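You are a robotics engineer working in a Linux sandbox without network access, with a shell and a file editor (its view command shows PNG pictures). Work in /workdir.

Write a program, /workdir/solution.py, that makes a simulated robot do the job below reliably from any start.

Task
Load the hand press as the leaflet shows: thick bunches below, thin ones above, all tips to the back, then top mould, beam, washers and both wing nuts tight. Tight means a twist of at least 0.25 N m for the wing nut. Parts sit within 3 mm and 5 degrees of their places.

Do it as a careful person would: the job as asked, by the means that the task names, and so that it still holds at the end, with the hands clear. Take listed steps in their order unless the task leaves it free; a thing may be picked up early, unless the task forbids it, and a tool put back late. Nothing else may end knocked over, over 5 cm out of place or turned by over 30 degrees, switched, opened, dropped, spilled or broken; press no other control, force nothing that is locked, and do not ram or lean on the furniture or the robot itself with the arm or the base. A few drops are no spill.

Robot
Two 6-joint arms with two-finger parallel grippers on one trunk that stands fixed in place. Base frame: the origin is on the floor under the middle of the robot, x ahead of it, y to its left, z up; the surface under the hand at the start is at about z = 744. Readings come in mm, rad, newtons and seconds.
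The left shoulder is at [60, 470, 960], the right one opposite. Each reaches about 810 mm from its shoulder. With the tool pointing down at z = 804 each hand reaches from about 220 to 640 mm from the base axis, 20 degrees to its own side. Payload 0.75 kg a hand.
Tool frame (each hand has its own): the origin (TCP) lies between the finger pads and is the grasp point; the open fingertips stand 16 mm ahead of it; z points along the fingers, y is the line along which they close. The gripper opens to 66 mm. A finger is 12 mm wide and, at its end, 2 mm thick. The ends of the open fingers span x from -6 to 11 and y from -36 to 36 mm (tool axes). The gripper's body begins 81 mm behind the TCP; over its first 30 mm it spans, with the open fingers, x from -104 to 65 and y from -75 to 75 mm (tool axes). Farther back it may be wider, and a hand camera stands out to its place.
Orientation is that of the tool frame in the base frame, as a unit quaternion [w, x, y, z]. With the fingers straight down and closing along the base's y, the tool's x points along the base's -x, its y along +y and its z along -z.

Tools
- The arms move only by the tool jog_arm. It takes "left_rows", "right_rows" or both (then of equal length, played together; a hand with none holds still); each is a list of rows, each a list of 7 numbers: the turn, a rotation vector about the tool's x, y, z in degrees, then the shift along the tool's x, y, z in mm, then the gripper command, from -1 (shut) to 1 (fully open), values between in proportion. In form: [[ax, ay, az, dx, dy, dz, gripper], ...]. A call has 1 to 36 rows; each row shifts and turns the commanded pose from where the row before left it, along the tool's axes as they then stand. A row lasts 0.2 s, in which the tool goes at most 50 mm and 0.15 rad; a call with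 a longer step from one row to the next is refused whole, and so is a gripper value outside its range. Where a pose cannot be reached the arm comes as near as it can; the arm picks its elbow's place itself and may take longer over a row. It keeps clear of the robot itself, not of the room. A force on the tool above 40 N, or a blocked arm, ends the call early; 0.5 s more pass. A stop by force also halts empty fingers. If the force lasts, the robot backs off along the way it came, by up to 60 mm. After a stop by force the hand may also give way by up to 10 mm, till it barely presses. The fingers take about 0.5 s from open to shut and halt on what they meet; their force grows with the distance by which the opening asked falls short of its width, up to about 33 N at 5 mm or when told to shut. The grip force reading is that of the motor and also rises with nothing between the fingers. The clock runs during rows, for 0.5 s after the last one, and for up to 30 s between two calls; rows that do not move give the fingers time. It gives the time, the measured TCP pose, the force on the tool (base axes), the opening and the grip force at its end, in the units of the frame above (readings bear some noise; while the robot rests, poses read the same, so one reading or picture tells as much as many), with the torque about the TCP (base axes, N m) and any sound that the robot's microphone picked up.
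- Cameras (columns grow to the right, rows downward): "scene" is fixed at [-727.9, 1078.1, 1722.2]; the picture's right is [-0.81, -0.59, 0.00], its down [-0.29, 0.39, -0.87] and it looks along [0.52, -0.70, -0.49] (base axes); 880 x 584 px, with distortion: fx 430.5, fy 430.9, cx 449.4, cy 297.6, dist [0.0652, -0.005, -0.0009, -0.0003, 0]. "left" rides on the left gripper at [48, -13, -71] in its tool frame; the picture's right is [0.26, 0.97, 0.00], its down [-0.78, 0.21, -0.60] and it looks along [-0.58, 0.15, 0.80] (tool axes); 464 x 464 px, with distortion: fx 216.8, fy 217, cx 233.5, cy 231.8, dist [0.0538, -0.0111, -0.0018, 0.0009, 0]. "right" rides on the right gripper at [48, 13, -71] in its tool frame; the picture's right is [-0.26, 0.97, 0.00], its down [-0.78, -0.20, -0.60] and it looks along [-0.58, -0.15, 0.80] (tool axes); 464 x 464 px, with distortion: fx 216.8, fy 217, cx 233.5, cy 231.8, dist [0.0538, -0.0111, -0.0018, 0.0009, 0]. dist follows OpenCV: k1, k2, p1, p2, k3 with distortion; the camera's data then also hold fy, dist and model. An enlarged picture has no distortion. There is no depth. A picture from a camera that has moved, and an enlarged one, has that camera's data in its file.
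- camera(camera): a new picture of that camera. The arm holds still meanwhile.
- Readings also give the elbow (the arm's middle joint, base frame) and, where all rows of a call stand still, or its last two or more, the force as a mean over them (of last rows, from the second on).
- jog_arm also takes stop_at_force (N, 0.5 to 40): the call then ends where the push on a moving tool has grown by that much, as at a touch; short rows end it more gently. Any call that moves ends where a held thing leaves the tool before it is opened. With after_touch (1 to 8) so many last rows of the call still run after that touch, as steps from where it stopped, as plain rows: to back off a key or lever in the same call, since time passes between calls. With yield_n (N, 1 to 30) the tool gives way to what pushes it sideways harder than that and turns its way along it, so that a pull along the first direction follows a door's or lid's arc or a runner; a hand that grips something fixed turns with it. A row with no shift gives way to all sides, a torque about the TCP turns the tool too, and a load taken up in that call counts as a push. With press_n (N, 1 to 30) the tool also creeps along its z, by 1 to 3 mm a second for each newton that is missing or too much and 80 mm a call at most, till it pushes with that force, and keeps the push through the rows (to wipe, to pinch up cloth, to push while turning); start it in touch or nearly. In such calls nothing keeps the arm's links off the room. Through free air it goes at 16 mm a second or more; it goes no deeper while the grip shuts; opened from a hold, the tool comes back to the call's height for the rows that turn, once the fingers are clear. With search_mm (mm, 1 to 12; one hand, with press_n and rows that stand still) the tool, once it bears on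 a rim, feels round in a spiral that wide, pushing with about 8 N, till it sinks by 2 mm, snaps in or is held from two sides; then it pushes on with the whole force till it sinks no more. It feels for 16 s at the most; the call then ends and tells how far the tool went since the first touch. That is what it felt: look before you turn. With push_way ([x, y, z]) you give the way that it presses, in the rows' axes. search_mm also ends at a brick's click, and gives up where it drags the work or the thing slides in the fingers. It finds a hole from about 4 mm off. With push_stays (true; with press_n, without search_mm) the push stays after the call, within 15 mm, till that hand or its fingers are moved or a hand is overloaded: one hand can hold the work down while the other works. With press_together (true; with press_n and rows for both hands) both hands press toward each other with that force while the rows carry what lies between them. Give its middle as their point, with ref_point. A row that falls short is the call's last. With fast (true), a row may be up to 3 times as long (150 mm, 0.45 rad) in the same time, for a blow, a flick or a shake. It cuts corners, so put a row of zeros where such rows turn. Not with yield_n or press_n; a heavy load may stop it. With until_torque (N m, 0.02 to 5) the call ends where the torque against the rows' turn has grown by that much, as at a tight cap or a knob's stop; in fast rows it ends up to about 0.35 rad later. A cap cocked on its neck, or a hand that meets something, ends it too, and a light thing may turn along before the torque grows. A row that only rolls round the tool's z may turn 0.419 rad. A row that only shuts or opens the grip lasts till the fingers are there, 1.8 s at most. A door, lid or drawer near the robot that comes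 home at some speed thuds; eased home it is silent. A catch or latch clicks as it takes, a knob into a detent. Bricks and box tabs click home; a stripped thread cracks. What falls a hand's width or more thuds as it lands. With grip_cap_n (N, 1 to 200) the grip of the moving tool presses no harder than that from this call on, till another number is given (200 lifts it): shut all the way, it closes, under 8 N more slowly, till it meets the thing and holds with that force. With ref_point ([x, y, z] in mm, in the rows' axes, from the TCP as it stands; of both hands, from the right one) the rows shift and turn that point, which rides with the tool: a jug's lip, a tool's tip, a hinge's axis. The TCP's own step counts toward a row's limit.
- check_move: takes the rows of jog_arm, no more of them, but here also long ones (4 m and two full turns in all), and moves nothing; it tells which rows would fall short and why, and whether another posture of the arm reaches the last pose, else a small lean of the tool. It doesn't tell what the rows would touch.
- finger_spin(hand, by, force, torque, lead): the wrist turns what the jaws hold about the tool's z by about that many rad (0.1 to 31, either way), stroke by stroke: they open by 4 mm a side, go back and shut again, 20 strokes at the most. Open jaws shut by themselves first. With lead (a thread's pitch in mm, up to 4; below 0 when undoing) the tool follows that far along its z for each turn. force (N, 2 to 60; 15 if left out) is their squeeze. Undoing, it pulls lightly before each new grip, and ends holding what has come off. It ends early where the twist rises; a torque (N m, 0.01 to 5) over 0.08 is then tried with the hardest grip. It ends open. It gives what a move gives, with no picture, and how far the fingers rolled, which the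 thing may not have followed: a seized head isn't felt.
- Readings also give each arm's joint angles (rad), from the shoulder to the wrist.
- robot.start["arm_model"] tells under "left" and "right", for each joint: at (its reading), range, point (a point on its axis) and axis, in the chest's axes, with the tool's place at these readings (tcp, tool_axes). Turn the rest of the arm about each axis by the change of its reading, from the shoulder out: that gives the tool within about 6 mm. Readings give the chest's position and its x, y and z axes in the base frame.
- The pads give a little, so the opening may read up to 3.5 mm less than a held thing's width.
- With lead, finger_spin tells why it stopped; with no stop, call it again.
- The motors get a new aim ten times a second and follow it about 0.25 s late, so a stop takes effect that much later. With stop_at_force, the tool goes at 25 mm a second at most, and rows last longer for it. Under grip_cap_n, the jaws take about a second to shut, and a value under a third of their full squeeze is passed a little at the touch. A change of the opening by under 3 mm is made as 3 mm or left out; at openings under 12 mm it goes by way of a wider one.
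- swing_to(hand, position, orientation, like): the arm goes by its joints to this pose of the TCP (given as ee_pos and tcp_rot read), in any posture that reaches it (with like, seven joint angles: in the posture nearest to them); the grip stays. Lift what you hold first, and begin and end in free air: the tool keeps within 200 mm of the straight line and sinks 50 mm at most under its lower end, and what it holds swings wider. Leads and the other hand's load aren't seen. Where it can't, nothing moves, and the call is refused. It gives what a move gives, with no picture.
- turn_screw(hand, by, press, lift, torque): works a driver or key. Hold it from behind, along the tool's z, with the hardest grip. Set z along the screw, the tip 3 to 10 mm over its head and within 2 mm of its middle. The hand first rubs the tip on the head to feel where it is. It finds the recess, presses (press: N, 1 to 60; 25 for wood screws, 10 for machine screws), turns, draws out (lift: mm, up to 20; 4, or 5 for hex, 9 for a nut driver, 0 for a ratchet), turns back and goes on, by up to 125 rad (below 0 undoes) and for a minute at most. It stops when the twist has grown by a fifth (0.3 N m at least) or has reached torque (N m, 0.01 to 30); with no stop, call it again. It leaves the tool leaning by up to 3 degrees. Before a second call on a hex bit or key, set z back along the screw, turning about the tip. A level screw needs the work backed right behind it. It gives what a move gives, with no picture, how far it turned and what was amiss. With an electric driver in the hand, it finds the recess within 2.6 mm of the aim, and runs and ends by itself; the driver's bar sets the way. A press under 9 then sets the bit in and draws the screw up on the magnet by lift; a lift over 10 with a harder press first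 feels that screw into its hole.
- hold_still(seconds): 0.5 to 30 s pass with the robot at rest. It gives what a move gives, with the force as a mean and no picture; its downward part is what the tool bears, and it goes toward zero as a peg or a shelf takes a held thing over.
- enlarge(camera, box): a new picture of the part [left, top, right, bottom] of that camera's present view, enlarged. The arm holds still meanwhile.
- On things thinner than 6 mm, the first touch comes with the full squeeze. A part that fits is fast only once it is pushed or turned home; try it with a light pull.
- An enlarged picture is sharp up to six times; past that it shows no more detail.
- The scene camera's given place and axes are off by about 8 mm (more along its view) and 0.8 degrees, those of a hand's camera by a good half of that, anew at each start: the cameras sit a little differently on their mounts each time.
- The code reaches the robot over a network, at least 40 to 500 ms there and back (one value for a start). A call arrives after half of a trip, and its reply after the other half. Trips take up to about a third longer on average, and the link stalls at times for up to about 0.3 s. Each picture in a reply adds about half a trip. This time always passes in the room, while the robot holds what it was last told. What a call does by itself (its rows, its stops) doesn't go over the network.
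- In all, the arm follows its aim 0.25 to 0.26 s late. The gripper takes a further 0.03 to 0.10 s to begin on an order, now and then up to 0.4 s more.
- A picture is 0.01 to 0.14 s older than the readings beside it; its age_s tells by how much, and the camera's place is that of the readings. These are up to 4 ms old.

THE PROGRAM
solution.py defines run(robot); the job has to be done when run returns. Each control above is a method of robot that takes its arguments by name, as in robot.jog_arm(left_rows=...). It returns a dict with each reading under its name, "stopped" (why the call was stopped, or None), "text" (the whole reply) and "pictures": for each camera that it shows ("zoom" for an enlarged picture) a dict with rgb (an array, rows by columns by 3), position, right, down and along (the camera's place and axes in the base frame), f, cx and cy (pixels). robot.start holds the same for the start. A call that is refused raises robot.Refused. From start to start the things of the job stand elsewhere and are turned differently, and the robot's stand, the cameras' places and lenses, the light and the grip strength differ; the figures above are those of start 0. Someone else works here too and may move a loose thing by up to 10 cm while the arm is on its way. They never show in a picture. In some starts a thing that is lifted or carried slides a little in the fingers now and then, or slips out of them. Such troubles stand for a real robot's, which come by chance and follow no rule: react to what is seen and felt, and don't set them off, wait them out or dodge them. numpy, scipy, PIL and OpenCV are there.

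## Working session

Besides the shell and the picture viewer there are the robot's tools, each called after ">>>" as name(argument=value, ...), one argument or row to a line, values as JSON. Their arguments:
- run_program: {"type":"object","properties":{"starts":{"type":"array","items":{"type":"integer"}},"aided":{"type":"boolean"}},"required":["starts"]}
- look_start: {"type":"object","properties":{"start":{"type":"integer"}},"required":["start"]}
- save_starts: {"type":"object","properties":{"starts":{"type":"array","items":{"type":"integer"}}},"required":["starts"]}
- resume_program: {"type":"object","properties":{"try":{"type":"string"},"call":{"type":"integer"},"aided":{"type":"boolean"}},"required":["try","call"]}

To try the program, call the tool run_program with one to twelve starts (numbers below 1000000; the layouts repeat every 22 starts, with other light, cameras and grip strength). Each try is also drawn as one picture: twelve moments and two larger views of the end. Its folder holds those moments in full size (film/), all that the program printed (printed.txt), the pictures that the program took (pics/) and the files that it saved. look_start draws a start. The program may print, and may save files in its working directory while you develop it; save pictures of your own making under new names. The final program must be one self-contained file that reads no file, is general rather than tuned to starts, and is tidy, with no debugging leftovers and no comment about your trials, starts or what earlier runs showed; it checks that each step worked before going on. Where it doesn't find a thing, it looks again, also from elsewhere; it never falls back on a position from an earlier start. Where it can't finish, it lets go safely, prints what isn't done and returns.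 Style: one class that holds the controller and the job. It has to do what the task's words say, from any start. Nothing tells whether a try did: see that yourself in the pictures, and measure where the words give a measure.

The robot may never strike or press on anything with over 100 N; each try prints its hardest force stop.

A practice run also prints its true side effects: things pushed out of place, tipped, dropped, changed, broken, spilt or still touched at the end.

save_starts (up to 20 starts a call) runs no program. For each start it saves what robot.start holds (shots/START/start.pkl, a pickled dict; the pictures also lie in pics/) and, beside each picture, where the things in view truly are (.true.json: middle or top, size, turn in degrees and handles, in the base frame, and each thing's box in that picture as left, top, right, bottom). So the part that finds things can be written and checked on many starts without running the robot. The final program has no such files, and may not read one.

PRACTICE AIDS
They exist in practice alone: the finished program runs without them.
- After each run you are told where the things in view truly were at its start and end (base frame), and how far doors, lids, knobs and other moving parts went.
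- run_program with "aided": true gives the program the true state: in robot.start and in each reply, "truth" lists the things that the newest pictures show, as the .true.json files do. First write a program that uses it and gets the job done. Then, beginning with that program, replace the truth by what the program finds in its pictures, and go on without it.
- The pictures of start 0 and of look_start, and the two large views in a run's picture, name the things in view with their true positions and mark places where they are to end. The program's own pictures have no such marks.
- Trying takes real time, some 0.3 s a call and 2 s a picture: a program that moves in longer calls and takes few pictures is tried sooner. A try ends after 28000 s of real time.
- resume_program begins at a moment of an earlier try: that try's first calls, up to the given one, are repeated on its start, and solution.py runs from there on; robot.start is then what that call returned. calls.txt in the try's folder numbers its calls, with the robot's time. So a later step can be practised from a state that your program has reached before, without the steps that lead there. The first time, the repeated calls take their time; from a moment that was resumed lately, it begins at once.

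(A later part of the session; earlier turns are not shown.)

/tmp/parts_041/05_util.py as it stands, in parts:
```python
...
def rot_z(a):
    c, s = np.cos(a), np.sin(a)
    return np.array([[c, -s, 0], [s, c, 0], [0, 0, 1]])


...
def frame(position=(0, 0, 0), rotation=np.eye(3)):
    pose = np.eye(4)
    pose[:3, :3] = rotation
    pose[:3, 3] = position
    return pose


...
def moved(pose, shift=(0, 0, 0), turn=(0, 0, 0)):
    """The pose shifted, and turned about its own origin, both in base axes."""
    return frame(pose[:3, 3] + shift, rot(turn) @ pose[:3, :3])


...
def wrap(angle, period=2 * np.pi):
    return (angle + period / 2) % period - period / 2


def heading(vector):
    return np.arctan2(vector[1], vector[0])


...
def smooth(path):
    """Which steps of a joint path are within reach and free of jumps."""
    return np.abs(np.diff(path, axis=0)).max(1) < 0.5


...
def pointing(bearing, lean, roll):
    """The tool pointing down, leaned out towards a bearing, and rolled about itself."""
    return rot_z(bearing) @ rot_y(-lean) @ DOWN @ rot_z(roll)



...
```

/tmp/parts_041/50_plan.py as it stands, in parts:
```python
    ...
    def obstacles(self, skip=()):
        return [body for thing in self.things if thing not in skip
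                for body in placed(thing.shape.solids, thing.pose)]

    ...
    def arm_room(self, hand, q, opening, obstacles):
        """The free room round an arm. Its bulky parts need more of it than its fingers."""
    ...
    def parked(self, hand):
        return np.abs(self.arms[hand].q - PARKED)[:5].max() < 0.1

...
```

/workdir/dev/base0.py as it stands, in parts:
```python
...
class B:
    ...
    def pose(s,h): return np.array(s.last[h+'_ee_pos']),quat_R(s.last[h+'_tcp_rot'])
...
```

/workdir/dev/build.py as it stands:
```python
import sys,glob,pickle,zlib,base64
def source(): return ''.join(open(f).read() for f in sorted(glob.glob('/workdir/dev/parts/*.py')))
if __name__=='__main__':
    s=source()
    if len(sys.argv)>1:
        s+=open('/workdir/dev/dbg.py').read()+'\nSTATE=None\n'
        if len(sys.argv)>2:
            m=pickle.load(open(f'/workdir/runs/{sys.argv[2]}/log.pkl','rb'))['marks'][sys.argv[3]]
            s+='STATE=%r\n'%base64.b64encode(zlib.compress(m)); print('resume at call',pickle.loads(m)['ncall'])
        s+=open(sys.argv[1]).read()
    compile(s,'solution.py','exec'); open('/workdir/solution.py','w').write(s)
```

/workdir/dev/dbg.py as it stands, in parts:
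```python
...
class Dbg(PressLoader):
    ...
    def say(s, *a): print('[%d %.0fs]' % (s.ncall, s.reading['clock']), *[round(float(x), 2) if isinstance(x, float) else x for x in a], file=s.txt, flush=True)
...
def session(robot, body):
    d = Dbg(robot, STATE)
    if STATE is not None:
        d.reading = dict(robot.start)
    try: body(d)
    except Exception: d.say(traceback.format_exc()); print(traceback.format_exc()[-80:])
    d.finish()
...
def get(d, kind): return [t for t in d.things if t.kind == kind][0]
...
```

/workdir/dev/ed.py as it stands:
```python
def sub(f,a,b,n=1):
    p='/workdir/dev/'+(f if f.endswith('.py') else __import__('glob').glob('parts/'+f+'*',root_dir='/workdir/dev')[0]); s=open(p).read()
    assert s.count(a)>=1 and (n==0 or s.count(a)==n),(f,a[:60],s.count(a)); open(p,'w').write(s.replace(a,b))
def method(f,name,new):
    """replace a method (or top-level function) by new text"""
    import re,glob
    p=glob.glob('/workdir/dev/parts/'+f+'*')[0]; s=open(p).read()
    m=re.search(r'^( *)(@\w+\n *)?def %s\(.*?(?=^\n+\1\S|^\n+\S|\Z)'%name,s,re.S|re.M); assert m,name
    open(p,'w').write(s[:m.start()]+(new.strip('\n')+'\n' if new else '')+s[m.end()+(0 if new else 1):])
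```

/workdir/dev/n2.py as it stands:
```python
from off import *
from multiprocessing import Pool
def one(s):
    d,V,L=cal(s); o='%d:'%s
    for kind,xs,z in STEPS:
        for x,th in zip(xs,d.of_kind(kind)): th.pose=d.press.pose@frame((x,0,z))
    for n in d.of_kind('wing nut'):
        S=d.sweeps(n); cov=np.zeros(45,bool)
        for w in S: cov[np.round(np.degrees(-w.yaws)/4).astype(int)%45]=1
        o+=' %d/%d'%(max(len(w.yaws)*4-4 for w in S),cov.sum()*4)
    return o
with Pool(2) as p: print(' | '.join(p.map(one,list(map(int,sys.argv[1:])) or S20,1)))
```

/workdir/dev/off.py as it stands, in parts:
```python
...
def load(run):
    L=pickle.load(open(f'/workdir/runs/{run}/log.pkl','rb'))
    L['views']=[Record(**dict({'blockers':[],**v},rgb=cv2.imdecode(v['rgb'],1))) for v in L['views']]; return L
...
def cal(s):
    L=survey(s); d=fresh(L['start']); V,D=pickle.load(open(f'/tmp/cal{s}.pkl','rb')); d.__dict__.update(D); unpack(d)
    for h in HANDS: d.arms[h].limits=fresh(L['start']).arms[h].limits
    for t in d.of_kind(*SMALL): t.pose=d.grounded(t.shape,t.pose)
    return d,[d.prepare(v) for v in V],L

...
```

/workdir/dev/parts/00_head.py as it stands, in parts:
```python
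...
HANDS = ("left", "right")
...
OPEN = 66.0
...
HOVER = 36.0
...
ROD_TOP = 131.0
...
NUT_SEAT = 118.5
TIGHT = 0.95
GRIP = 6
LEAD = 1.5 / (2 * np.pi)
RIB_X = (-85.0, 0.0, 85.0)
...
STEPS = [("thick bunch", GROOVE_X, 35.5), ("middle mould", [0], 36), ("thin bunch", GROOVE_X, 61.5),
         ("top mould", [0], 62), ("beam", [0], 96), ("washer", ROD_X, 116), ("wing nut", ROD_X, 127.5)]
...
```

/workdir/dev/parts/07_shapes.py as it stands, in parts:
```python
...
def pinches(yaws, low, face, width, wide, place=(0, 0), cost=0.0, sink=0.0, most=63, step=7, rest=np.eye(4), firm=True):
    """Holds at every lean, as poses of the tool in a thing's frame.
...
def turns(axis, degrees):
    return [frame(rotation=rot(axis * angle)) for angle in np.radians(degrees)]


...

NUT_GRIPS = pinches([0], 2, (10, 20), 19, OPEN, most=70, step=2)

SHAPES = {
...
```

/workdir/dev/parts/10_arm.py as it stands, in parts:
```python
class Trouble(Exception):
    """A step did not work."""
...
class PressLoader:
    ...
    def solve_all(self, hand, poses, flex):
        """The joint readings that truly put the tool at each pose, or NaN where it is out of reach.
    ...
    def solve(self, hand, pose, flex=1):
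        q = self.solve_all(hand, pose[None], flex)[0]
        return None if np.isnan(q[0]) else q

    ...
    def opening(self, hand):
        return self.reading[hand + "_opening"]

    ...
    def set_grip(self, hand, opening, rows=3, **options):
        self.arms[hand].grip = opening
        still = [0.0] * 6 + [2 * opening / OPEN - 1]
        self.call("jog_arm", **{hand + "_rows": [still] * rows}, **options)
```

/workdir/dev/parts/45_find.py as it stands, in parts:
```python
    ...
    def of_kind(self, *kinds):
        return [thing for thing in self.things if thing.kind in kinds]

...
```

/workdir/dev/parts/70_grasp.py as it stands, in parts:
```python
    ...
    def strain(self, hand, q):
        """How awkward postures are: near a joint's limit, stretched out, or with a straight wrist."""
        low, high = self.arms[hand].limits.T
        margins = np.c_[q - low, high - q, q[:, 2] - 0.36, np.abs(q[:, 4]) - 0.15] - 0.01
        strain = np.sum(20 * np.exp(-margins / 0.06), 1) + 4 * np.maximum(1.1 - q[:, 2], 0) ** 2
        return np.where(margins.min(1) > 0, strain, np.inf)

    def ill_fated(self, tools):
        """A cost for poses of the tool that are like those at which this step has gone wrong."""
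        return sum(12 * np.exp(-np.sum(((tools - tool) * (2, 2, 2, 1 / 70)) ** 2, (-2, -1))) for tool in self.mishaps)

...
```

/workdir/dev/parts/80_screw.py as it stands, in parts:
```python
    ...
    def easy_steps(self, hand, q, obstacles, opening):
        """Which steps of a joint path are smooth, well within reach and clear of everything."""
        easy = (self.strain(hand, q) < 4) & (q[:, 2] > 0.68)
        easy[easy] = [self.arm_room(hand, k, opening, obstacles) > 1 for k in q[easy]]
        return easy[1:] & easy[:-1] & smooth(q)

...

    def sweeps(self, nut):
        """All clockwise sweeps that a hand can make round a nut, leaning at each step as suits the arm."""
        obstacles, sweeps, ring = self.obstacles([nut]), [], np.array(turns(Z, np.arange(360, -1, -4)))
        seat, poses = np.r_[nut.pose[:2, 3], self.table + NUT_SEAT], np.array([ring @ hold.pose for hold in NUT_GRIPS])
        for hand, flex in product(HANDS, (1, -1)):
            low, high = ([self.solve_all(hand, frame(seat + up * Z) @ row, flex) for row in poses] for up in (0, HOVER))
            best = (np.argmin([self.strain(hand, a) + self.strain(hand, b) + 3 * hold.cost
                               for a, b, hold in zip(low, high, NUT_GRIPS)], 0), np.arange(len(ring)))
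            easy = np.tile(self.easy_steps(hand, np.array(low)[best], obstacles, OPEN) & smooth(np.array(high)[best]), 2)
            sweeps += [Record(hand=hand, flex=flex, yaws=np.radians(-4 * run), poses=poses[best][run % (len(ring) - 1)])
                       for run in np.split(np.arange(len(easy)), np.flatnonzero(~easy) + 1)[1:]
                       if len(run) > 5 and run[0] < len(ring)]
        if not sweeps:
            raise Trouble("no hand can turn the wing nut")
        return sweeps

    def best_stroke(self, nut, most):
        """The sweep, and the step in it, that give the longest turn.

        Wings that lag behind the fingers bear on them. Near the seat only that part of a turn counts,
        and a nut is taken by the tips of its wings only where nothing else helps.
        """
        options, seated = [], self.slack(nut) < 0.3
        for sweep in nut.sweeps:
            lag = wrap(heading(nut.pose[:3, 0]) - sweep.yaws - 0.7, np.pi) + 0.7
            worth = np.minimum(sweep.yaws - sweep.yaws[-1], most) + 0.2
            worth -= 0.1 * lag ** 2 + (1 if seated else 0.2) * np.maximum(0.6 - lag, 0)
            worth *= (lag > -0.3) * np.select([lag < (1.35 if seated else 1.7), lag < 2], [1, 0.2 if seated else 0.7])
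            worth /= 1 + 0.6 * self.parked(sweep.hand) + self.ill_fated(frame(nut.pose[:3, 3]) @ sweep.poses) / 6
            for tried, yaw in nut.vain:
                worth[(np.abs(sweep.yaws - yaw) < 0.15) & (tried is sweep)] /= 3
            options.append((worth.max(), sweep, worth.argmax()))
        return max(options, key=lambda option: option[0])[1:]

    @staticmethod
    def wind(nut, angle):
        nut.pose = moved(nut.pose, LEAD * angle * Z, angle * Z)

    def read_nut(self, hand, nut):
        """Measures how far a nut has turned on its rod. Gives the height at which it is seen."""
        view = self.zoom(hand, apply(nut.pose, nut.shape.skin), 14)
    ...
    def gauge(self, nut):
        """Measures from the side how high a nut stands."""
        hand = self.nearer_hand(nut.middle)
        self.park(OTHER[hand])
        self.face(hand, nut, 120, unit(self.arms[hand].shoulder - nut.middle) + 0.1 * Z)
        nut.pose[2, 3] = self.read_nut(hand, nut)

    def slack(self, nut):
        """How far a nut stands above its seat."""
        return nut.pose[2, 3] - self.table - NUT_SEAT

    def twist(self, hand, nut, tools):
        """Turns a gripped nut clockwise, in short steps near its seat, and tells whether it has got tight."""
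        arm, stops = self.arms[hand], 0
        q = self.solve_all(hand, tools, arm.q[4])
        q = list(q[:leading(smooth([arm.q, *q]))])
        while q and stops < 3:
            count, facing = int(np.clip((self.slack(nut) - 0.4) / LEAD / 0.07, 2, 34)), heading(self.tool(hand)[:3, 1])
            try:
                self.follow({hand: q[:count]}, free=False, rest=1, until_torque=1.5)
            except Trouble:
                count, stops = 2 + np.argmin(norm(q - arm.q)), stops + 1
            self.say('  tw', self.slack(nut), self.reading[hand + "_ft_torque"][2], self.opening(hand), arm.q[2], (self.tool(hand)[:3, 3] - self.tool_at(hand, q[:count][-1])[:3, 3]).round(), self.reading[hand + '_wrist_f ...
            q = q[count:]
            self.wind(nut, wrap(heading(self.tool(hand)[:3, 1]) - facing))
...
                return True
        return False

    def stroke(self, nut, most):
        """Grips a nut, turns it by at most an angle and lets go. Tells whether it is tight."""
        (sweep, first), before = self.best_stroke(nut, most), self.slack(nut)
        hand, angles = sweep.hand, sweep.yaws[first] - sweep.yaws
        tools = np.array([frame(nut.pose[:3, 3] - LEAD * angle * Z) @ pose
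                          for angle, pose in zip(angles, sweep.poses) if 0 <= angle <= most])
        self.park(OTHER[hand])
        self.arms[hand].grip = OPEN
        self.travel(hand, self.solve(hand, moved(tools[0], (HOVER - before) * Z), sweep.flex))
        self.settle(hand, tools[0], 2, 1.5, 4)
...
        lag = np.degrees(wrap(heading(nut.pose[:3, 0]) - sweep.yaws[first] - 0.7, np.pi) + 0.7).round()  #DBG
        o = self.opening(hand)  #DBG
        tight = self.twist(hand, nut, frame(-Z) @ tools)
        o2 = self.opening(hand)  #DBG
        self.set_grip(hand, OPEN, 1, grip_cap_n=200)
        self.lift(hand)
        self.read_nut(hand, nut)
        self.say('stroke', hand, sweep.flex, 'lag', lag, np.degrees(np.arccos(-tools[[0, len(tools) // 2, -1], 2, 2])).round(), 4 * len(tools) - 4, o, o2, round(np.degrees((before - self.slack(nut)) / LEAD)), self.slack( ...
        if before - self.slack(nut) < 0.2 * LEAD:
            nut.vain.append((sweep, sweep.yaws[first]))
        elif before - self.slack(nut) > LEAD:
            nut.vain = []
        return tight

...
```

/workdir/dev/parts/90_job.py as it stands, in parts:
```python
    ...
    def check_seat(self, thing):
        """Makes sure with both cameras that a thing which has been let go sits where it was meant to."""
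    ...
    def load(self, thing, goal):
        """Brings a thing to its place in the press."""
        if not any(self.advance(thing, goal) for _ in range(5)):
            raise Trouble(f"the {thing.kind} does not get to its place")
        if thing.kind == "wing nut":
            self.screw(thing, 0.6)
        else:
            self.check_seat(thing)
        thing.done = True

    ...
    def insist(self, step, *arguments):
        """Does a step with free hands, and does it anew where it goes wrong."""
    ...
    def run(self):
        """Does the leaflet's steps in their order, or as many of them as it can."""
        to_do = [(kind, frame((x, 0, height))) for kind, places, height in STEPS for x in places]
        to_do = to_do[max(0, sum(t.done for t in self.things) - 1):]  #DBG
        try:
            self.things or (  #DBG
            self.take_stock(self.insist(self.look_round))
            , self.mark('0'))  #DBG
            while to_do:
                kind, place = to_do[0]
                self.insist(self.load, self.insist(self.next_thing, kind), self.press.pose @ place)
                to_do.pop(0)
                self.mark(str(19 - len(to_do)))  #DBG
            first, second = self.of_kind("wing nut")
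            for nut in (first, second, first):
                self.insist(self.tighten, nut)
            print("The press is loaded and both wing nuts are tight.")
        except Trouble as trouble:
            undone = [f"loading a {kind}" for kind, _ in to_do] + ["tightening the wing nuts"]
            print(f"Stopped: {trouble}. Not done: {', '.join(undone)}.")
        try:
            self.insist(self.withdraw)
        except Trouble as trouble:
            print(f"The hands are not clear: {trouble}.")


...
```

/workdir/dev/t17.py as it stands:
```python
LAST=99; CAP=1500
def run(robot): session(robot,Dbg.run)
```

```bash
cd /workdir/dev; ./lg 043_start8 "stroke|GAUGE|MARK|TROUB|nudge" | sed 's/True/T/g; s/False/F/g; s/stroke //; s/\.0 / /g' | head -70 | cut -c1-90
```

```text
[757] GAUGE 9.09
[765] left 1 lag 106 [60 44 62] 84 44.5 5.1 3 9.08 F
[774] left -1 lag -16 [48 52 62] 24 16.9 6.3 3 9.07 F
[783] left 1 lag 113 [52 44 62] 72 44.6 11.2 -3 9.08 F
[794] left 1 lag -16 [46 50 62] 24 16.5 12.3 8 9.05 F
[804] left -1 lag 96 [60 48 52] 36 45.2 45 34 8.91 F
[811] left 1 lag 86 [46 46 62] 60 46.7 45.6 51 8.7 F
[819] left 1 lag 35 [46 46 62] 60 16.7 6.1 93 8.31 F
[832] left 1 lag 98 [60 44 62] 84 45 14.6 11 8.26 F
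[840] left 1 lag 99 [52 44 62] 72 47.3 29.8 15 8.2 F
[847] left 1 lag 84 [52 44 62] 72 46.5 46.2 62 7.94 F
[858] left 1 lag 10 [60 44 62] 84 6.1 7 72 7.64 F
[870] left -1 lag -14 [52 50 62] 36 15.4 6.8 17 7.57 F
[882] left 1 lag 100 [60 44 62] 84 45.2 12.5 174 6.84 F
[893] left 1 lag 106 [60 44 62] 84 44.5 12.3 8 6.81 F
[901] left 1 lag 110 [52 44 62] 72 44.3 13.5 2 6.8 F
[909] left -1 lag 96 [60 48 52] 36 45 45.4 31 6.67 F
[916] left 1 lag 89 [46 46 62] 60 46.7 45 50 6.46 F
[924] left 1 lag 39 [46 46 62] 60 17.1 11.8 90 6.09 F
[937] left 1 lag 106 [60 44 62] 84 44.6 7 7 6.06 F
[945] left 1 lag 111 [52 44 62] 72 43.9 12.9 1 6.06 F
[954] left 1 lag 98 [60 46 50] 36 44.3 24.1 -17 6.13 F
[962] left -1 lag -13 [50 50 62] 32 15.4 5.3 12 6.08 F
[969] left -1 lag -14 [48 54 62] 20 16.3 5.5 3 6.06 F
[981] left -1 lag 99 [60 48 52] 36 45.4 43.1 22 5.97 F
[990] left 1 lag 101 [46 46 62] 60 46.5 26.2 -3 5.99 F
[1000] left -1 lag 80 [60 48 52] 36 45.2 43.3 50 5.78 F
[1007] left 1 lag 66 [44 46 62] 48 18.2 13.3 102 5.35 F
[1019] left 1 lag 108 [60 44 62] 84 44.1 4.6 9 5.32 F
[1027] left 1 lag 112 [52 44 62] 72 45 8.4 -2 5.32 F
[1037] left -1 lag -14 [48 54 62] 20 17.7 5.5 -1 5.33 F
[1046] left 1 lag -14 [48 54 62] 20 17.1 5.5 0 5.33 F
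[1054] left 1 lag -17 [46 50 62] 24 16.7 13.1 7 5.3 F
[1063] left -1 lag 96 [60 48 52] 36 45.8 44.6 25 5.2 F
[1071] left 1 lag 96 [46 46 62] 60 47.1 42.6 39 5.04 F
[1079] left 1 lag 56 [46 46 62] 60 17.3 5.5 113 4.56 F
[1091] left 1 lag 99 [60 44 62] 84 45.6 4.9 -3 4.57 F
[1101] left 1 lag 114 [52 44 62] 72 44.1 13.5 4 4.56 F
[1111] left -1 lag 97 [60 48 52] 36 45.8 45.4 31 4.43 F
[1118] left 1 lag 90 [46 46 62] 60 47.3 43.7 42 4.25 F
[1126] left 1 lag 48 [46 46 62] 60 16.9 12.7 96 3.85 F
[1138] left 1 lag 108 [60 44 62] 84 44.5 4.6 10 3.81 F
[1148] left 1 lag 111 [52 44 62] 72 44.8 13.7 -1 3.81 F
[1156] left -1 lag 99 [60 48 52] 36 45.2 45.2 34 3.67 F
[1163] left 1 lag 89 [46 46 62] 60 46.9 45.4 51 3.46 F
[1165] GAUGE 4.17
[1172] left 1 lag 39 [46 46 62] 60 17.5 11.8 89 3.8 F
[1184] left 1 lag 106 [60 44 62] 84 44.3 4.6 5 3.78 F
[1194] left 1 lag 114 [52 44 62] 72 44.5 5.5 -9 3.81 F
[1203] left -1 lag -14 [48 52 62] 28 16.7 6.7 6 3.79 F
[1214] left 1 lag -16 [46 50 62] 24 18.1 12.5 8 3.76 F
[1225] left -1 lag 96 [60 48 52] 36 46 44.8 25 3.65 F
[1232] left 1 lag 95 [46 46 62] 60 46.9 30.6 -14 3.71 F
[1242] left -1 lag 86 [60 48 52] 36 46 45.6 45 3.52 F
[1249] left 1 lag 76 [44 46 62] 48 46.9 40.3 69 3.23 F
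[1259] left 1 lag -13 [50 44 62] 68 12.2 6.5 35 3.09 F
[1269] left -1 lag -16 [52 50 62] 36 16.1 6.3 11 3.04 F
[1277] left 1 lag 105 [60 44 62] 84 44.5 4.9 3 3.03 F
[1285] left 1 lag 114 [52 44 62] 72 44.3 11.2 -3 3.04 F
[1293] left 1 lag -16 [46 52 62] 24 16.5 6.1 -1 3.04 F
[1302] left -1 lag -15 [48 52 62] 24 16.5 5.5 5 3.02 F
[1310] left -1 lag 100 [60 48 52] 36 45.4 42.2 19 2.94 F
[1317] left 1 lag 105 [46 46 62] 60 46.4 31.7 -4 2.96 F
[1325] left 1 lag 84 [60 46 50] 36 44.8 44.3 45 2.77 F
[1333] left 1 lag 75 [44 46 62] 48 46.5 35 78 2.44 F
[1344] left 1 lag -15 [46 46 62] 60 15.6 6.5 28 2.33 F
[1355] left 1 lag 114 [60 44 62] 84 43.1 12.2 -50 2.54 F
[1363] left 1 lag -5 [52 44 62] 72 15.8 6.5 56 2.3 F
[1371] left 1 lag -17 [44 50 62] 28 17.3 12.5 11 2.26 F
[1380] left 1 lag 109 [52 44 62] 72 45.6 6.1 -11 2.31 F
```

```bash
cd /workdir/dev && cat > n4.py <<'E'
from off import *
d,V,L=cal(8)
for kind,xs,z in STEPS:
    for x,th in zip(xs,d.of_kind(kind)): th.pose=d.press.pose@frame((x,0,z))
n=d.of_kind('wing nut')[0]; hand='left'; print(d.arms[hand].limits.T, len(NUT_GRIPS), [round(np.degrees(np.arccos(-h.pose[2,2]))) for h in (NUT_GRIPS[0],NUT_GRIPS[-1])])
S=d.sweeps(n); print([(w.hand,w.flex,np.degrees(w.yaws[[0,-1]]).round()) for w in S]); w=max(S,key=lambda w:len(w.yaws)); seat=np.r_[n.pose[:2,3],d.table+NUT_SEAT]; ob=d.obstacles([n])
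G=pinches([0],2,(10,20),19,OPEN,most=86,step=4)
for yaw in (w.yaws[0]+.28,w.yaws[0]+.14,w.yaws[0],w.yaws[-1],w.yaws[-1]-.14,w.yaws[-1]-.28):
    print('yaw',np.degrees(yaw).round())
    for h in G[::2]:
        T=frame(seat,rot_z(yaw))@h.pose; q=d.solve(hand,T,w.flex)
        if q is not None: print('  ',round(np.degrees(np.arccos(-T[2,2]))),q,d.strain(hand,q[None]),round(d.arm_room(hand,q,OPEN,ob),1),round(d.arm_room(hand,q,20,ob),1),d.solve(hand,moved(T,HOVER*Z),w.flex) is not None)
E
./py n4.py
```

```text
[[-3.02 -1.81  0.06 -3.02 -1.81 -3.02]
 [ 3.02  1.22  3.08  3.02  2.18  3.02]] 71 [70, 70]
[('left', 1, array([-172., -208.])), ('left', 1, array([-220., -256.])), ('left', 1, array([-352., -436.])), ('left', -1, array([-40., -76.])), ('left', -1, array([-172., -208.])), ('left', -1, array([-220., -256.])), ('left', -1, array([-352., -388.]))]
yaw -336.0
yaw -344.0
yaw -352.0
   50 [ 0.76  1.11  0.59 -0.84  0.97  1.18] [5.36] 4.5 1.0 True
   58 [ 0.78  1.08  0.72 -1.07  0.88  1.4 ] [3.02] 4.5 1.7 True
   66 [ 0.79  1.08  0.81 -1.32  0.86  1.63] [2.91] 5.5 2.0 True
   74 [ 0.81  1.11  0.86 -1.56  0.88  1.85] [3.87] 3.5 2.2 True
   82 [ 0.82  1.14  0.88 -1.76  0.95  2.02] [6.88] -2.4 -2.4 True
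yaw -436.0
   50 [ 0.42  1.13  0.55  0.76  1.   -1.2 ] [7.42] 7.9 1.0 True
   58 [ 0.41  1.1   0.69  1.    0.91 -1.42] [3.86] 6.8 1.7 True
   66 [ 0.39  1.1   0.78  1.24  0.88 -1.64] [3.67] 5.4 2.0 True
   74 [ 0.38  1.12  0.83  1.47  0.9  -1.85] [4.85] 5.0 2.2 True
   82 [ 0.36  1.16  0.85  1.67  0.96 -2.02] [8.62] 6.7 2.2 True
yaw -444.0
yaw -452.0
```

```bash
cd /workdir/dev && ./lg 041_start3 "MARK 19"; ./lg 041_start3 "stroke|  tw|MARK" | awk '/MARK 19/{f=1} f' | sed -E 's/.*tw (\S+) (\S+) (\S+) .*/\2\/\3/' | tr '\n' ' ' | sed -E 's/(False|True) /\1\n/g' | cut -c1-330
```

```text
[1153] MARK 19
[1153] MARK 19 0.25/15.5 0.27/15.1 0.28/14.9 0.12/13.0 -0.05/13.1 -0.01/12.8 -0.06/12.4 0.0/12.4 0.07/13.1 0.29/14.2 0.41/14.8 0.52/14.9 0.71/15.7 0.78/16.0 -0.14/12.1 0.3/12.1 [1181] stroke left 1 lag 64.0 [50 28 54] 124 15.3 116 -0.28 False
0.02/15.5 0.09/15.1 0.12/14.8 0.49/16.2 0.64/18.0 0.5/19.3 0.6/16.9 0.89/18.2 1.02/18.9 [1197] stroke left 1 lag 0.0 [30 32 54] 72 18.5 6 -0.3 True
0.11/13.1 0.05/14.0 0.26/14.2 0.08/13.7 0.2/12.4 0.31/12.4 0.38/12.6 0.34/12.8 0.39/12.4 -0.07/13.1 0.06/14.0 0.17/14.6 0.26/14.8 0.27/14.9 0.37/15.1 0.39/15.3 0.38/15.5 [1230] stroke right 1 lag -4.0 [34 16 32] 160 15.8 135 -0.0 False
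0.37/27.5 0.34/27.2 0.41/20.0 0.42/18.7 0.17/18.5 0.31/19.1 0.74/20.7 1.15/23.0 [1250] stroke right 1 lag 42.0 [34 16 32] 160 27.7 49 -0.21 True
0.03/16.6 0.11/16.0 0.09/16.4 0.15/16.7 0.78/17.8 1.46/21.6 [1265] stroke left 1 lag -0.0 [28 32 54] 68 16.9 1 -0.1 True
```

```bash
cd /workdir/dev && cat > e.py <<'E'
from ed import *
sub('80','self.strain(hand, q) < 4)','self.strain(hand, q) < 7)')
sub('80','''            lag = wrap(heading(nut.pose[:3, 0]) - sweep.yaws - 0.7, np.pi) + 0.7
''','''            lag = self.lag(nut, sweep.yaws)
''')
sub('80','''    def best_stroke(''','''    @staticmethod
    def lag(nut, yaw):
        """The angle by which a nut's wings lag behind fingers at this yaw."""
        return wrap(heading(nut.pose[:3, 0]) - yaw - 0.7, np.pi) + 0.7

    def best_stroke(''')
sub('80','''            worth *= (lag > -0.3) * np.select([lag < (1.35 if seated else 1.7), lag < 2], [1, 0.2 if seated else 0.7])
''','''            worth *= (lag > -0.3) * np.interp(lag, (1.3, 1.4, 1.75, 1.95), (1, *[0.2 if seated else 1] * 2, 0))
''')
sub('80','''        hand, angles = sweep.hand, sweep.yaws[first] - sweep.yaws
''','''        hand, angles = sweep.hand, sweep.yaws[first] - sweep.yaws
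        if self.lag(nut, sweep.yaws[first]) > 1.5:
            most = min(most, 0.6)
''')
sub('80','''            if self.reading[hand + "_ft_torque"][2] > TIGHT - 0.06 * min(len(nut.vain), 4):
''','''            pried = self.opening(hand) > 28 and self.slack(nut) < 0.3
            if self.reading[hand + "_ft_torque"][2] > TIGHT - 0.08 * min(len(nut.vain) + 4 * pried, 4):
''')
E
python3 e.py && cat > t18.py <<'E'
LAST=99; CAP=1500; K=19
_sw=Dbg.sweeps
def sweeps(s,nut):
    S=_sw(s,nut)
    if nut is s.of_kind('wing nut')[0]: return S
    w=max(S,key=lambda w:len(w.yaws)); s.say('crop',len(w.yaws)); w.yaws=w.yaws[K:K+22]; w.poses=w.poses[K:K+22]; return [w]
Dbg.sweeps=sweeps
def run(robot): session(robot,Dbg.run)
E
cat > tw <<'E'
#!/bin/bash
/workdir/dev/lg $1 "stroke|  tw|TROUB|crop|MARK 19" | awk '/MARK 19/{n=0} {a[n++]=$0} END{for(i=0;i<n;i++)print a[i]}' | sed -E 's/.*tw (\S+) (\S+) ([0-9]+)\S* .*/\2\/\3/; s/^(-?)0\./\1./; s/\.0 / /g; s/stroke //' | tr '\n' ' ' | sed -E 's/(False|True) /\1\n/g' | rev | cut -c1-${W:-170} | rev
E
chmod +x tw; ./py n2.py 8 12 3 0; python3 build.py t18.py 041_start3 19
```

```text
8: 84/88 128/132 | 12: 112/116 92/100 | 3: 124/128 160/164 | 0: 344/180 64/124
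resume at call 1153
```

>>> resume_program(
  try="041_start3",
  call=1153,
  aided=true,
)

```text
start 3: the program ran to its end; ended at 4030 s after 348 calls; force stops 9, the hardest at 44 N; side effects: wm nut1 is still touched; picture: runs/044_start3/film.png
truly, at the start (base frame, mm): middle mould middle [388.0, 60.0, 759.0], turned -102.0 degrees; top mould middle [631.0, 360.0, 763.0], turned 82.0 degrees; press beam middle [510.0, 431.0, 756.0], turned -106.0 degrees; thick bunch middle [579.0, -242.0, 764.0], turned 177.0 degrees; thick bunch middle [500.0, -268.0, 764.0], turned -13.0 degrees; thick bunch middle [528.0, -521.0, 756.0], turned 20.0 degrees; thick bunch middle [484.0, -339.0, 764.0], turned -13.0 degrees; thick bunch middle [311.0, -469.0, 756.0], turned -25.0 degrees; thick bunch middle [469.0, -409.0, 764.0], turned 167.0 degrees; thin bunch middle [337.0, -184.0, 762.0], turned 172.0 degrees; thin bunch middle [229.0, -179.0, 754.0], turned 87.0 degrees; thin bunch middle [327.0, -255.0, 762.0], turned -8.0 degrees; thin bunch middle [535.0, -187.0, 754.0], turned -12.0 degrees; thin bunch middle [317.0, -326.0, 762.0], turned -8.0 degrees; thin bunch middle [192.0, -338.0, 754.0], turned -97.0 degrees; press washer middle [411.0, 346.0, 763.0], turned -103.0 degrees
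truly, at the end (base frame, mm): middle mould middle [571.0, 4.0, 795.0], turned -103.0 degrees; top mould middle [570.0, 5.0, 825.0], turned -103.0 degrees; press beam middle [571.0, 3.0, 852.0], turned 77.0 degrees; thin bunch middle [575.0, 21.0, 807.0], turned -13.0 degrees; thin bunch middle [559.0, -48.0, 807.0], turned -13.0 degrees; thin bunch middle [582.0, 55.0, 807.0], turned -13.0 degrees; press washer middle [542.0, -124.0, 863.0], turned 111.0 degrees; press washer middle [599.0, 132.0, 863.0], turned 130.0 degrees; wing nut middle [599.0, 132.0, 876.0], turned 142.0 degrees; wing nut middle [542.0, -124.0, 877.0], turned -12.0 degrees; thick bunch board middle [488.0, -321.0, 753.0], turned -103.0 degrees; thin bunch board middle [324.0, -275.0, 752.0], turned -98.0 degrees; wing nut board middle [419.0, 386.0, 756.0], turned -103.0 degrees; hand press leaflet middle [810.0, 54.0, 879.0], turned -93.0 degrees
                                      ^^^^^^^^^^^^^^^^^^^^^^^^
SystemError: cap
```

```bash
cd /workdir/dev; ./tw 044_start3
```

```text
./tw: line 2: rev: command not found
./tw: line 2: rev: command not found
```

```bash
cd /workdir/dev && sed -i 's/| rev | cut -c1-${W:-170} | rev/| sed -E "s\/.*(.{${W:-150}})$\/\\\\1\/"/' tw && ./tw 044_start3 | sed 's/False/F/; s/right 1 //'; grep -o "wing nut middle[^;]*" /workdir/runs/041_start3/*.txt | tail -2; ./py - <<'E'
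from off import *
L=pickle.load(open('/workdir/runs/041_start3/log.pkl','rb'))
for e in L['log'][-40:]:
    t=[(t['centre'],t['yaw']) for t in e['r'].get('truth',[]) if 'wing nut'==t['name'][:8] and 'board' not in t['name']]
    if t and e['name']=='enlarge': print(e['n'],t)
E
```

```text
.25/14 .31/14 .27/14 .22/14 .16/10 .25/4 .39/5 .07/6 .1/7 .14/7 -.04/2 [1174] left 1 lag 64 [50 28 54] 124 14.8 2.2 101 -0.22 F
.04/15 .16/14 .27/10 .36/11 .55/11 .06/7 .1/6 -.15/6 .25/6 .28/6 .3/6 [1191] left 1 lag -1 [32 30 54] 88 17.3 6.1 12 -0.27 F
.09/13 .04/5 .07/6 .11/7 -.08/6 .18/7 .25/7 .24/6 .26/6 [1207] left 1 lag -1 [30 32 54] 76 17.6 6.1 0 -0.27 F
-.03/17 .08/17 .33/17 .79/17 .82/18 1.3/19 [1221] left 1 lag 11 [28 32 54] 64 18 19.8 18 -0.34 True
[1221] crop 41 .24/44 .29/44 .32/43 .34/43 .35/43 -.12/17 [1237] lag 72 [16 20 32] 84 45.4 17.8 127 0.09 F
.09/18 .09/17 .13/17 .39/17 [1247] lag 2 [22 26 32] 28 19.1 17.3 3 0.08 F
.11/18 .18/17 .36/17 [1256] lag 11 [26 28 32] 16 18.9 17.5 0 0.08 F
.3/18 .28/18 .11/12 .32/9 .34/9 .37/9 [1268] lag -13 [20 24 32] 40 18 9.5 15 0.02 F
-.22/41 -.01/17 .13/16 .18/17 .23/17 [1282] lag 107 [16 16 18] 32 47 17.5 -32 0.15 F
-.03/18 .08/17 .02/16 .3/16 .36/17 .43/17 [1294] lag -1 [18 24 32] 44 18.7 17.1 15 0.09 F
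.27/18 .09/18 .12/9 .35/8 .38/8 .39/9 [1306] lag -11 [20 24 32] 40 18.4 9 17 0.02 F
-.11/18 -.07/17 .09/16 .16/17 .29/17 [1318] lag 108 [16 16 18] 32 47 17.5 -31 0.15 F
.03/19 .08/18 .07/17 .27/17 .36/17 .45/17 [1330] lag -2 [18 24 32] 44 19.3 17.3 15 0.09 F
.3/18 -.02/16 .13/12 .33/9 .36/9 .44/9 [1342] lag -13 [20 24 32] 40 18 9.4 17 0.02 F
-.16/43 -.2/18 .04/17 .29/17 [1353] lag 107 [16 16 18] 32 47 17.6 -26 0.13 F
.17/18 -.03/18 .09/17 .28/16 .36/17 .41/17 [1365] lag -3 [20 24 32] 40 19.3 17.1 10 0.09 F
.31/17 [1373] lag 23 [30 32 32] 4 17.1 17.1 0 0.09 F
.16/18 .04/17 .16/16 .32/16 [1383] lag -0 [22 26 32] 28 18.4 16.7 0 0.09 F
.11/17 .18/16 -.02/16 [1393] lag 12 [26 28 32] 16 17.8 16.9 0 0.09 F
a wing nut does not go down its rod [1393] crop 41 .14/17 .22/18 .2/18 .11/17 .2/16 .38/16 [1408] lag -16 [18 24 32] 44 17.6 16.9 2 0.36 F
.03/18 .15/18 .11/17 .24/17 .36/17 [1419] lag -6 [20 26 32] 32 18.7 17.3 0 0.36 F
.05/18 .16/17 .32/17 [1428] lag 6 [24 28 32] 20 19.1 17.3 0 0.36 F
.23/18 .19/17 .1/17 .26/16 .26/16 [1439] lag -7 [20 26 32] 32 18.2 16.6 0 0.36 F
.22/16 .27/16 [1447] lag 17 [28 30 32] 8 16.9 16.6 0 0.36 F
.06/17 .15/16 .32/16 [1456] lag 5 [24 28 32] 20 17.6 16.4 0 0.36 F
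.08/18 -.11/6 .27/7 .3/8 [1468] lag -7 [20 26 32] 32 18.2 8.5 10 0.32 F
.22/7 .3/7 [1478] lag 7 [28 30 32] 8 6.1 7.9 3 0.3 F
-.1/44 .01/18 .04/17 .24/17 [1491] lag 108 [16 16 18] 32 45.9 17.6 -24 0.4 F
d [1491] crop 41 .01/17 .14/16 .25/16 .34/16 .39/16  if self.stroke(nut, (self.slack(nut) - slack) / LEAD):  File "solution.py", line 1978, in stroke 
```

```bash
cd /workdir/dev && cat > e.py <<'E'
from ed import *
sub('00','GRIP = 6\n','')
sub('07','''NUT_GRIPS = pinches([0], 2, (10, 20), 19, OPEN, most=70, step=2)
''','''# A nut on its rod is gripped across its body or, to turn it a little farther, by its nearer wing.
NUT_GRIPS = pinches([0], 2, (10, 20), 19, OPEN, most=70, step=2)
WING_GRIPS = [Record(pose=frame((-13.5 * np.sign(lean), 0, 13), pointing(0, lean, 0)) @ frame((-4.5, 0, -16)),
                     cost=lean ** 2) for lean in np.radians(np.r_[-70:-29:2, 30:71:2])]
''')
method('80','sweeps','''
    def sweeps(self, nut):
        """All clockwise sweeps that a hand can make round a nut, leaning at each step as suits the arm."""
        obstacles, sweeps, ring = self.obstacles([nut]), [], np.array(turns(Z, np.arange(360, -1, -4)))
        seat = np.r_[nut.pose[:2, 3], self.table + NUT_SEAT]
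        for hand, flex, grips in product(HANDS, (1, -1), (NUT_GRIPS, WING_GRIPS)):
            poses = np.array([ring @ hold.pose for hold in grips])
            low, high = ([self.solve_all(hand, frame(seat + up * Z) @ row, flex) for row in poses] for up in (0, HOVER))
            best = (np.argmin([self.strain(hand, a) + self.strain(hand, b) + 3 * hold.cost
                               for a, b, hold in zip(low, high, grips)], 0), np.arange(len(ring)))
            easy = self.easy_steps(hand, np.array(low)[best], obstacles, OPEN) & smooth(np.array(high)[best])
            runs = np.split(np.arange(2 * len(easy)), np.flatnonzero(~np.tile(easy, 2)) + 1)[1:]
            sweeps += [Record(hand=hand, flex=flex, by_wing=grips is WING_GRIPS, yaws=np.radians(-4 * run),
                              poses=poses[best][run % len(easy)])
                       for run in runs if len(run) > 5 and run[0] < len(ring)]
        if not sweeps:
            raise Trouble("no hand can turn the wing nut")
        return sweeps
''')
method('80','best_stroke','''
    def best_stroke(self, nut, most):
        """The sweep, and the step in it, that give the longest turn.

        Fingers on a nut's body have some play before the wings bear on them. Wings that lag by about
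        a right angle are caught by their tips, which is the last choice near the seat.
        """
        options, seated = [], self.slack(nut) < 0.3
        for sweep in nut.sweeps:
            lag, left = self.lag(nut, sweep.yaws), sweep.yaws - sweep.yaws[-1]
            if sweep.by_wing:
                worth = 0.4 * (np.minimum(left + lag, 0.6) + 0.1 - lag ** 2) * (np.abs(lag) < 0.1)
            else:
                worth = np.minimum(left, most) + np.minimum(lag, 0.6 * seated) - 0.1 * lag ** 2 - 0.1 - 0.3 * seated
                worth *= (lag > -0.3) * np.interp(lag, (1.3, 1.4, 1.68, 1.9), (1, *[1 - 0.75 * seated] * 2, 0))
            worth /= 1 + 0.6 * self.parked(sweep.hand) + self.ill_fated(frame(nut.pose[:3, 3]) @ sweep.poses) / 6
            for tried, yaw in nut.vain:
                worth[(np.abs(sweep.yaws - yaw) < 0.15) & (tried is sweep)] /= 3
            options.append((worth.max(), sweep, worth.argmax()))
        return max(options, key=lambda option: option[0])[1:]
''')
sub('80','self.set_grip(hand, GRIP, 1, grip_cap_n=200 if before < 0.7 else 14)','''firm = before < 0.7
        self.set_grip(hand, 0 if sweep.by_wing else 13 if firm else 16, 1, grip_cap_n=200 if firm else 14)''')
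sub('80',"self.say('stroke', hand, sweep.flex,","self.say('stroke', hand, sweep.flex, 'W' * sweep.by_wing,")
E
python3 e.py; cat > n5.py <<'E'
from off import *
for s in map(int,sys.argv[1:]):
    d,V,L=cal(s)
    for kind,xs,z in STEPS:
        for x,th in zip(xs,d.of_kind(kind)): th.pose=d.press.pose@frame((x,0,z))
    for n in d.of_kind('wing nut'):
        t=time.time(); S=d.sweeps(n); print(s,'%.0fs'%(time.time()-t),' '.join('%s%s%d-%d'%(w.hand[0],'W'*w.by_wing,round(np.degrees(-w.yaws[0]))%180,round(np.degrees(-w.yaws[0]))%180+4*len(w.yaws)-4) for w in S if len(w.yaws)>11))
E
./py n5.py 8 12 0; sed -n '/def stroke/,$p' parts/80_screw.py
```

```text
8 0s l172-256 lW164-208 lW40-84 lW164-264 lW40-84 lW164-208 lW40-84 lW164-208
8 0s r88-148 r156-216 r88-216 rW88-144 rW160-216 rW88-216 r88-144 r160-216 r88-144 r160-216 rW88-144 rW160-216 rW88-140 rW160-216
12 0s l148-196 l28-80 l148-260 lW148-196 lW28-84 lW148-264 l32-80 l148-196 l28-80 l148-196 lW32-84 lW148-196 lW28-84 lW148-196
12 0s lW20-64 r96-140 r100-192 rW92-140 rW152-196 rW92-196 r96-140 rW92-140 rW92-136
0 0s l28-372 lW116-192 lW28-104 lW116-284 l28-108 l112-192 l24-108 l112-188 lW28-104 lW116-192 lW24-104 lW116-188
0 0s l8-60 lW0-76 r108-172 rW100-180
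    def stroke(self, nut, most):
        """Grips a nut, turns it by at most an angle and lets go. Tells whether it is tight."""
        (sweep, first), before = self.best_stroke(nut, most), self.slack(nut)
        hand, angles = sweep.hand, sweep.yaws[first] - sweep.yaws
        if self.lag(nut, sweep.yaws[first]) > 1.5:
            most = min(most, 0.6)
        tools = np.array([frame(nut.pose[:3, 3] - LEAD * angle * Z) @ pose
                          for angle, pose in zip(angles, sweep.poses) if 0 <= angle <= most])
        self.park(OTHER[hand])
        self.arms[hand].grip = OPEN
        self.travel(hand, self.solve(hand, moved(tools[0], (HOVER - before) * Z), sweep.flex))
        self.settle(hand, tools[0], 2, 1.5, 4)
        firm = before < 0.7
        self.set_grip(hand, 0 if sweep.by_wing else 13 if firm else 16, 1, grip_cap_n=200 if firm else 14)
        lag = np.degrees(wrap(heading(nut.pose[:3, 0]) - sweep.yaws[first] - 0.7, np.pi) + 0.7).round()  #DBG
        o = self.opening(hand)  #DBG
        tight = self.twist(hand, nut, frame(-Z) @ tools)
        o2 = self.opening(hand)  #DBG
        self.set_grip(hand, OPEN, 1, grip_cap_n=200)
        self.lift(hand)
        self.read_nut(hand, nut)
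        self.say('stroke', hand, sweep.flex, 'W' * sweep.by_wing, 'lag', lag, np.degrees(np.arccos(-tools[[0, len(tools) // 2, -1], 2, 2])).round(), 4 * len(tools) - 4, o, o2, round(np.degrees((before - self.slack(nut)) / LEAD)), self.slack(nut), tight)  #DBG
        if before - self.slack(nut) < 0.2 * LEAD:
            nut.vain.append((sweep, sweep.yaws[first]))
        elif before - self.slack(nut) > LEAD:
            nut.vain = []
        return tight

    def screw(self, nut, slack):
        """Runs a nut down till it stands that far above its seat or is tight. Tells whether it is tight."""
        nut.sweeps, nut.vain, gauged = self.sweeps(nut), [], ROD_TOP
        for _ in range(120):
            if self.slack(nut) < gauged - max(1, 0.6 * gauged):
                self.gauge(nut)
                gauged = self.slack(nut)
                self.say('GAUGE', gauged)  #DBG
            if self.slack(nut) < slack + 0.1:
                return False
            if self.stroke(nut, (self.slack(nut) - slack) / LEAD):
                return True
            if len(nut.vain) > 8:
                break
        raise Trouble("a wing nut does not go down its rod")
```

```bash
cd /workdir/dev && cat > e.py <<'E'
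from ed import *
sub('80','''                worth *= (lag > -0.3) * np.interp(lag, (1.3, 1.4, 1.68, 1.9), (1, *[1 - 0.75 * seated] * 2, 0))
''','''                trust = np.interp(lag, (1.3, 1.4, 1.68, 1.9), (1, 0.25, 0.25, 0) if seated else (1, 1, 1, 0))
                worth = np.maximum(worth, 0.02) * trust * (lag > -0.3)
''')
method('80','screw','''
    def screw(self, nut, slack=-np.inf):
        """Runs a nut down till it is tight or stands that far above its seat. Tells whether it has got there."""
        nut.sweeps, nut.vain, gauged = self.sweeps(nut), [], ROD_TOP
        for _ in range(120):
            if self.slack(nut) < gauged - max(1, 0.6 * gauged):
                self.gauge(nut)
                gauged = self.slack(nut)
                self.say('GAUGE', gauged)  #DBG
            before = self.slack(nut)
            if before < slack + 0.1 or self.stroke(nut, (before - slack) / LEAD):
                return True
            if len(nut.vain) > 8 and self.slack(nut) < before + 0.02:
                break
        return False
''')
sub('90','''            self.screw(thing, 0.6)
        else:
            self.check_seat(thing)
''','''            if not self.screw(thing, 0.6):
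                raise Trouble("the wing nut does not go down its rod")
        else:
            self.check_seat(thing)
''')
method('90','tighten','''
    def tighten(self):
        """Tightens both nuts, and then the first once more, as the second may have drawn the beam down."""
        first, second = self.of_kind("wing nut")
        tight = {nut for nut in (first, second, first) if self.insist(self.screw, nut)}
        if len(tight) < 2:
            raise Trouble("a wing nut cannot be felt to be tight")
''')
sub('90','''            first, second = self.of_kind("wing nut")
            for nut in (first, second, first):
                self.insist(self.tighten, nut)
''','''            self.tighten()
''')
E
python3 e.py; sed -i 's/CAP=1500/CAP=1700/' t17.py; python3 build.py t17.py 041_start8 17
```

```text
resume at call 719
```

>>> resume_program(
  try="041_start8",
  call=719,
  aided=true,
)

```text
start 8: the program ran to its end; ended at 4233 s after 851 calls; force stops 4, the hardest at 40 N; side effects: none; picture: runs/045_start8/film.png
truly, at the start (base frame, mm): middle mould middle [452.0, -10.0, 750.0], turned -98.0 degrees; top mould middle [738.0, 398.0, 754.0], turned 83.0 degrees; press beam middle [529.0, 347.0, 747.0], turned -102.0 degrees; thick bunch middle [666.0, -241.0, 751.0], turned 25.0 degrees; thick bunch middle [596.0, -321.0, 756.0], turned -5.0 degrees; thick bunch middle [394.0, -526.0, 748.0], turned -10.0 degrees; thick bunch middle [488.0, -258.0, 756.0], turned 96.0 degrees; thick bunch middle [586.0, -429.0, 756.0], turned -5.0 degrees; thick bunch middle [583.0, -464.0, 756.0], turned 175.0 degrees; thin bunch middle [309.0, -346.0, 745.0], turned -95.0 degrees; thin bunch middle [417.0, -305.0, 753.0],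 turned -5.0 degrees; thin bunch middle [413.0, -341.0, 753.0], turned -5.0 degrees; thin bunch middle [327.0, -119.0, 745.0], turned -100.0 degrees; thin bunch middle [407.0, -413.0, 753.0], turned -5.0 degrees; thin bunch middle [404.0, -448.0, 753.0], turned -5.0 degrees; press washer middle [428.0, 277.0, 755.0], turned -95.0 degrees
truly, at the end (base frame, mm): middle mould middle [631.0, -42.0, 786.0], turned -95.0 degrees; top mould middle [631.0, -42.0, 816.0], turned -95.0 degrees; press beam middle [632.0, -42.0, 843.0], turned -95.0 degrees; press washer middle [620.0, -173.0, 855.0], turned 158.0 degrees; wing nut middle [619.0, -172.0, 868.0], turned -142.0 degrees; thin bunch board middle [412.0, -357.0, 744.0], turned -95.0 degrees; wing nut board middle [430.0, 317.0, 747.0], turned -96.0 degrees; thick bunch board middle [591.0, -374.0, 745.0], turned -95.0 degrees
The press is loaded and both wing nuts are tight.
```

```bash
cd /workdir/dev; ./lg 045_start8 "stroke|GAUGE|MARK|TROUB" | sed -E 's/True/T/g; s/ False//g; s/stroke (l|r)\w+ -?1 /\1/; s/\.0 / /g; s/lag //; s/ \[[0-9 ]+\]//; s/^\[[0-9]+\] ([lr])/\1/; s/([0-9])\.[0-9] /\1 /g' | tr '\n' ';'
```

```text
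[756] GAUGE 9.44;l-3 24 17 15 2 9.43;l-1 20 17 16 0 9.44;l-1 20 17 17 0 9.44;l-0 20 17 14 1 9.43;lW -1 28 3 3 25 9.33;l89 32 46 45 44 9.14;l45 84 16 16 125 8.62;l101 32 45 19 -23 8.72;l-0 28 18 15 11 8.67;lW 1 24 3 3 24 8.57;l100 32 46 46 30 8.45;l70 72 44 32 102 8.02;l-0 40 18 15 20 7.94;l-0 20 16 16 1 7.94;l-1 20 16 16 0 7.94;l-1 20 16 15 -1 7.94;l-0 20 17 16 3 7.93;lW 1 24 3 3 24 7.83;l89 32 45 46 31 7.7;l58 84 15 15 71 7.4;l-2 72 16 16 50 7.19;l-4 24 17 16 1 7.19;l-1 20 17 15 0 7.18;l-1 20 17 16 1 7.18;lW -2 28 3 3 25 7.08;l89 32 45 45 47 6.88;l42 84 15 15 107 6.44;l-1 20 16 16 1 6.43;l-1 20 17 16 2 6.42;lW 0 24 3 3 23 6.33;l89 32 45 46 38 6.17;l51 84 16 16 114 5.69;l-3 24 16 16 4 5.67;lW 1 24 3 3 24 5.57;l88 32 45 45 40 5.41;l48 84 16 16 113 4.93;l-1 20 16 15 3 4.92;lW 0 24 3 3 23 4.83;l90 32 45 46 37 4.67;l53 84 14 17 101 4.25;l-4 40 17 15 16 4.19;l-4 24 15 15 3 4.18;lW 1 24 3 3 23 4.08;l90 32 45 45 38 3.92;l52 84 16 15 109 3.47;[1178] GAUGE 3.18;l-1 28 17 16 9 3.14;lW -2 28 3 3 25 3.04;l89 32 45 46 33 2.9;l57 84 33 15 80 2.57;l-3 64 17 14 47 2.37;lW 2 20 3 3 21 2.29;l89 32 45 45 48 2.09;l42 84 15 16 117 1.6;l104 32 45 16 -27 1.71;l-1 36 16 13 25 1.61;lW 2 16 3 3 16 1.54;l102 32 46 45 30 1.41;l71 72 44 27 111 0.95;[1295] GAUGE 0.97;l-3 36 17 16 14 0.91;lW -2 28 3 3 26 0.8;l88 32 46 46 32 0.67;[1321] MARK 18;[1355] TROUBLE the fingers missed the wing nut;[1395] GAUGE 9.05;r-1 72 18 16 47 8.85;r76 128 45 18 180 8.1;r76 128 45 18 180 7.35;r76 128 45 18 180 6.6;r76 128 45 18 180 5.85;r76 128 45 18 180 5.1;r76 128 45 18 180 4.35;r76 128 46 18 180 3.6;[1475] GAUGE 3.63;r77 128 46 18 180 2.88;r76 128 44 18 180 2.13;r76 128 45 18 181 1.38;[1507] GAUGE 1.4;r76 128 45 18 181 0.64;[1516] MARK 19;[1519] GAUGE 0.47;r77 128 45 19 130 -0.07 T;[1540] GAUGE 0.24;l56 84 16 18 86 -0.12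 T;[1557] GAUGE -0.17;r-1 76 17 20 1 -0.17 T;
```

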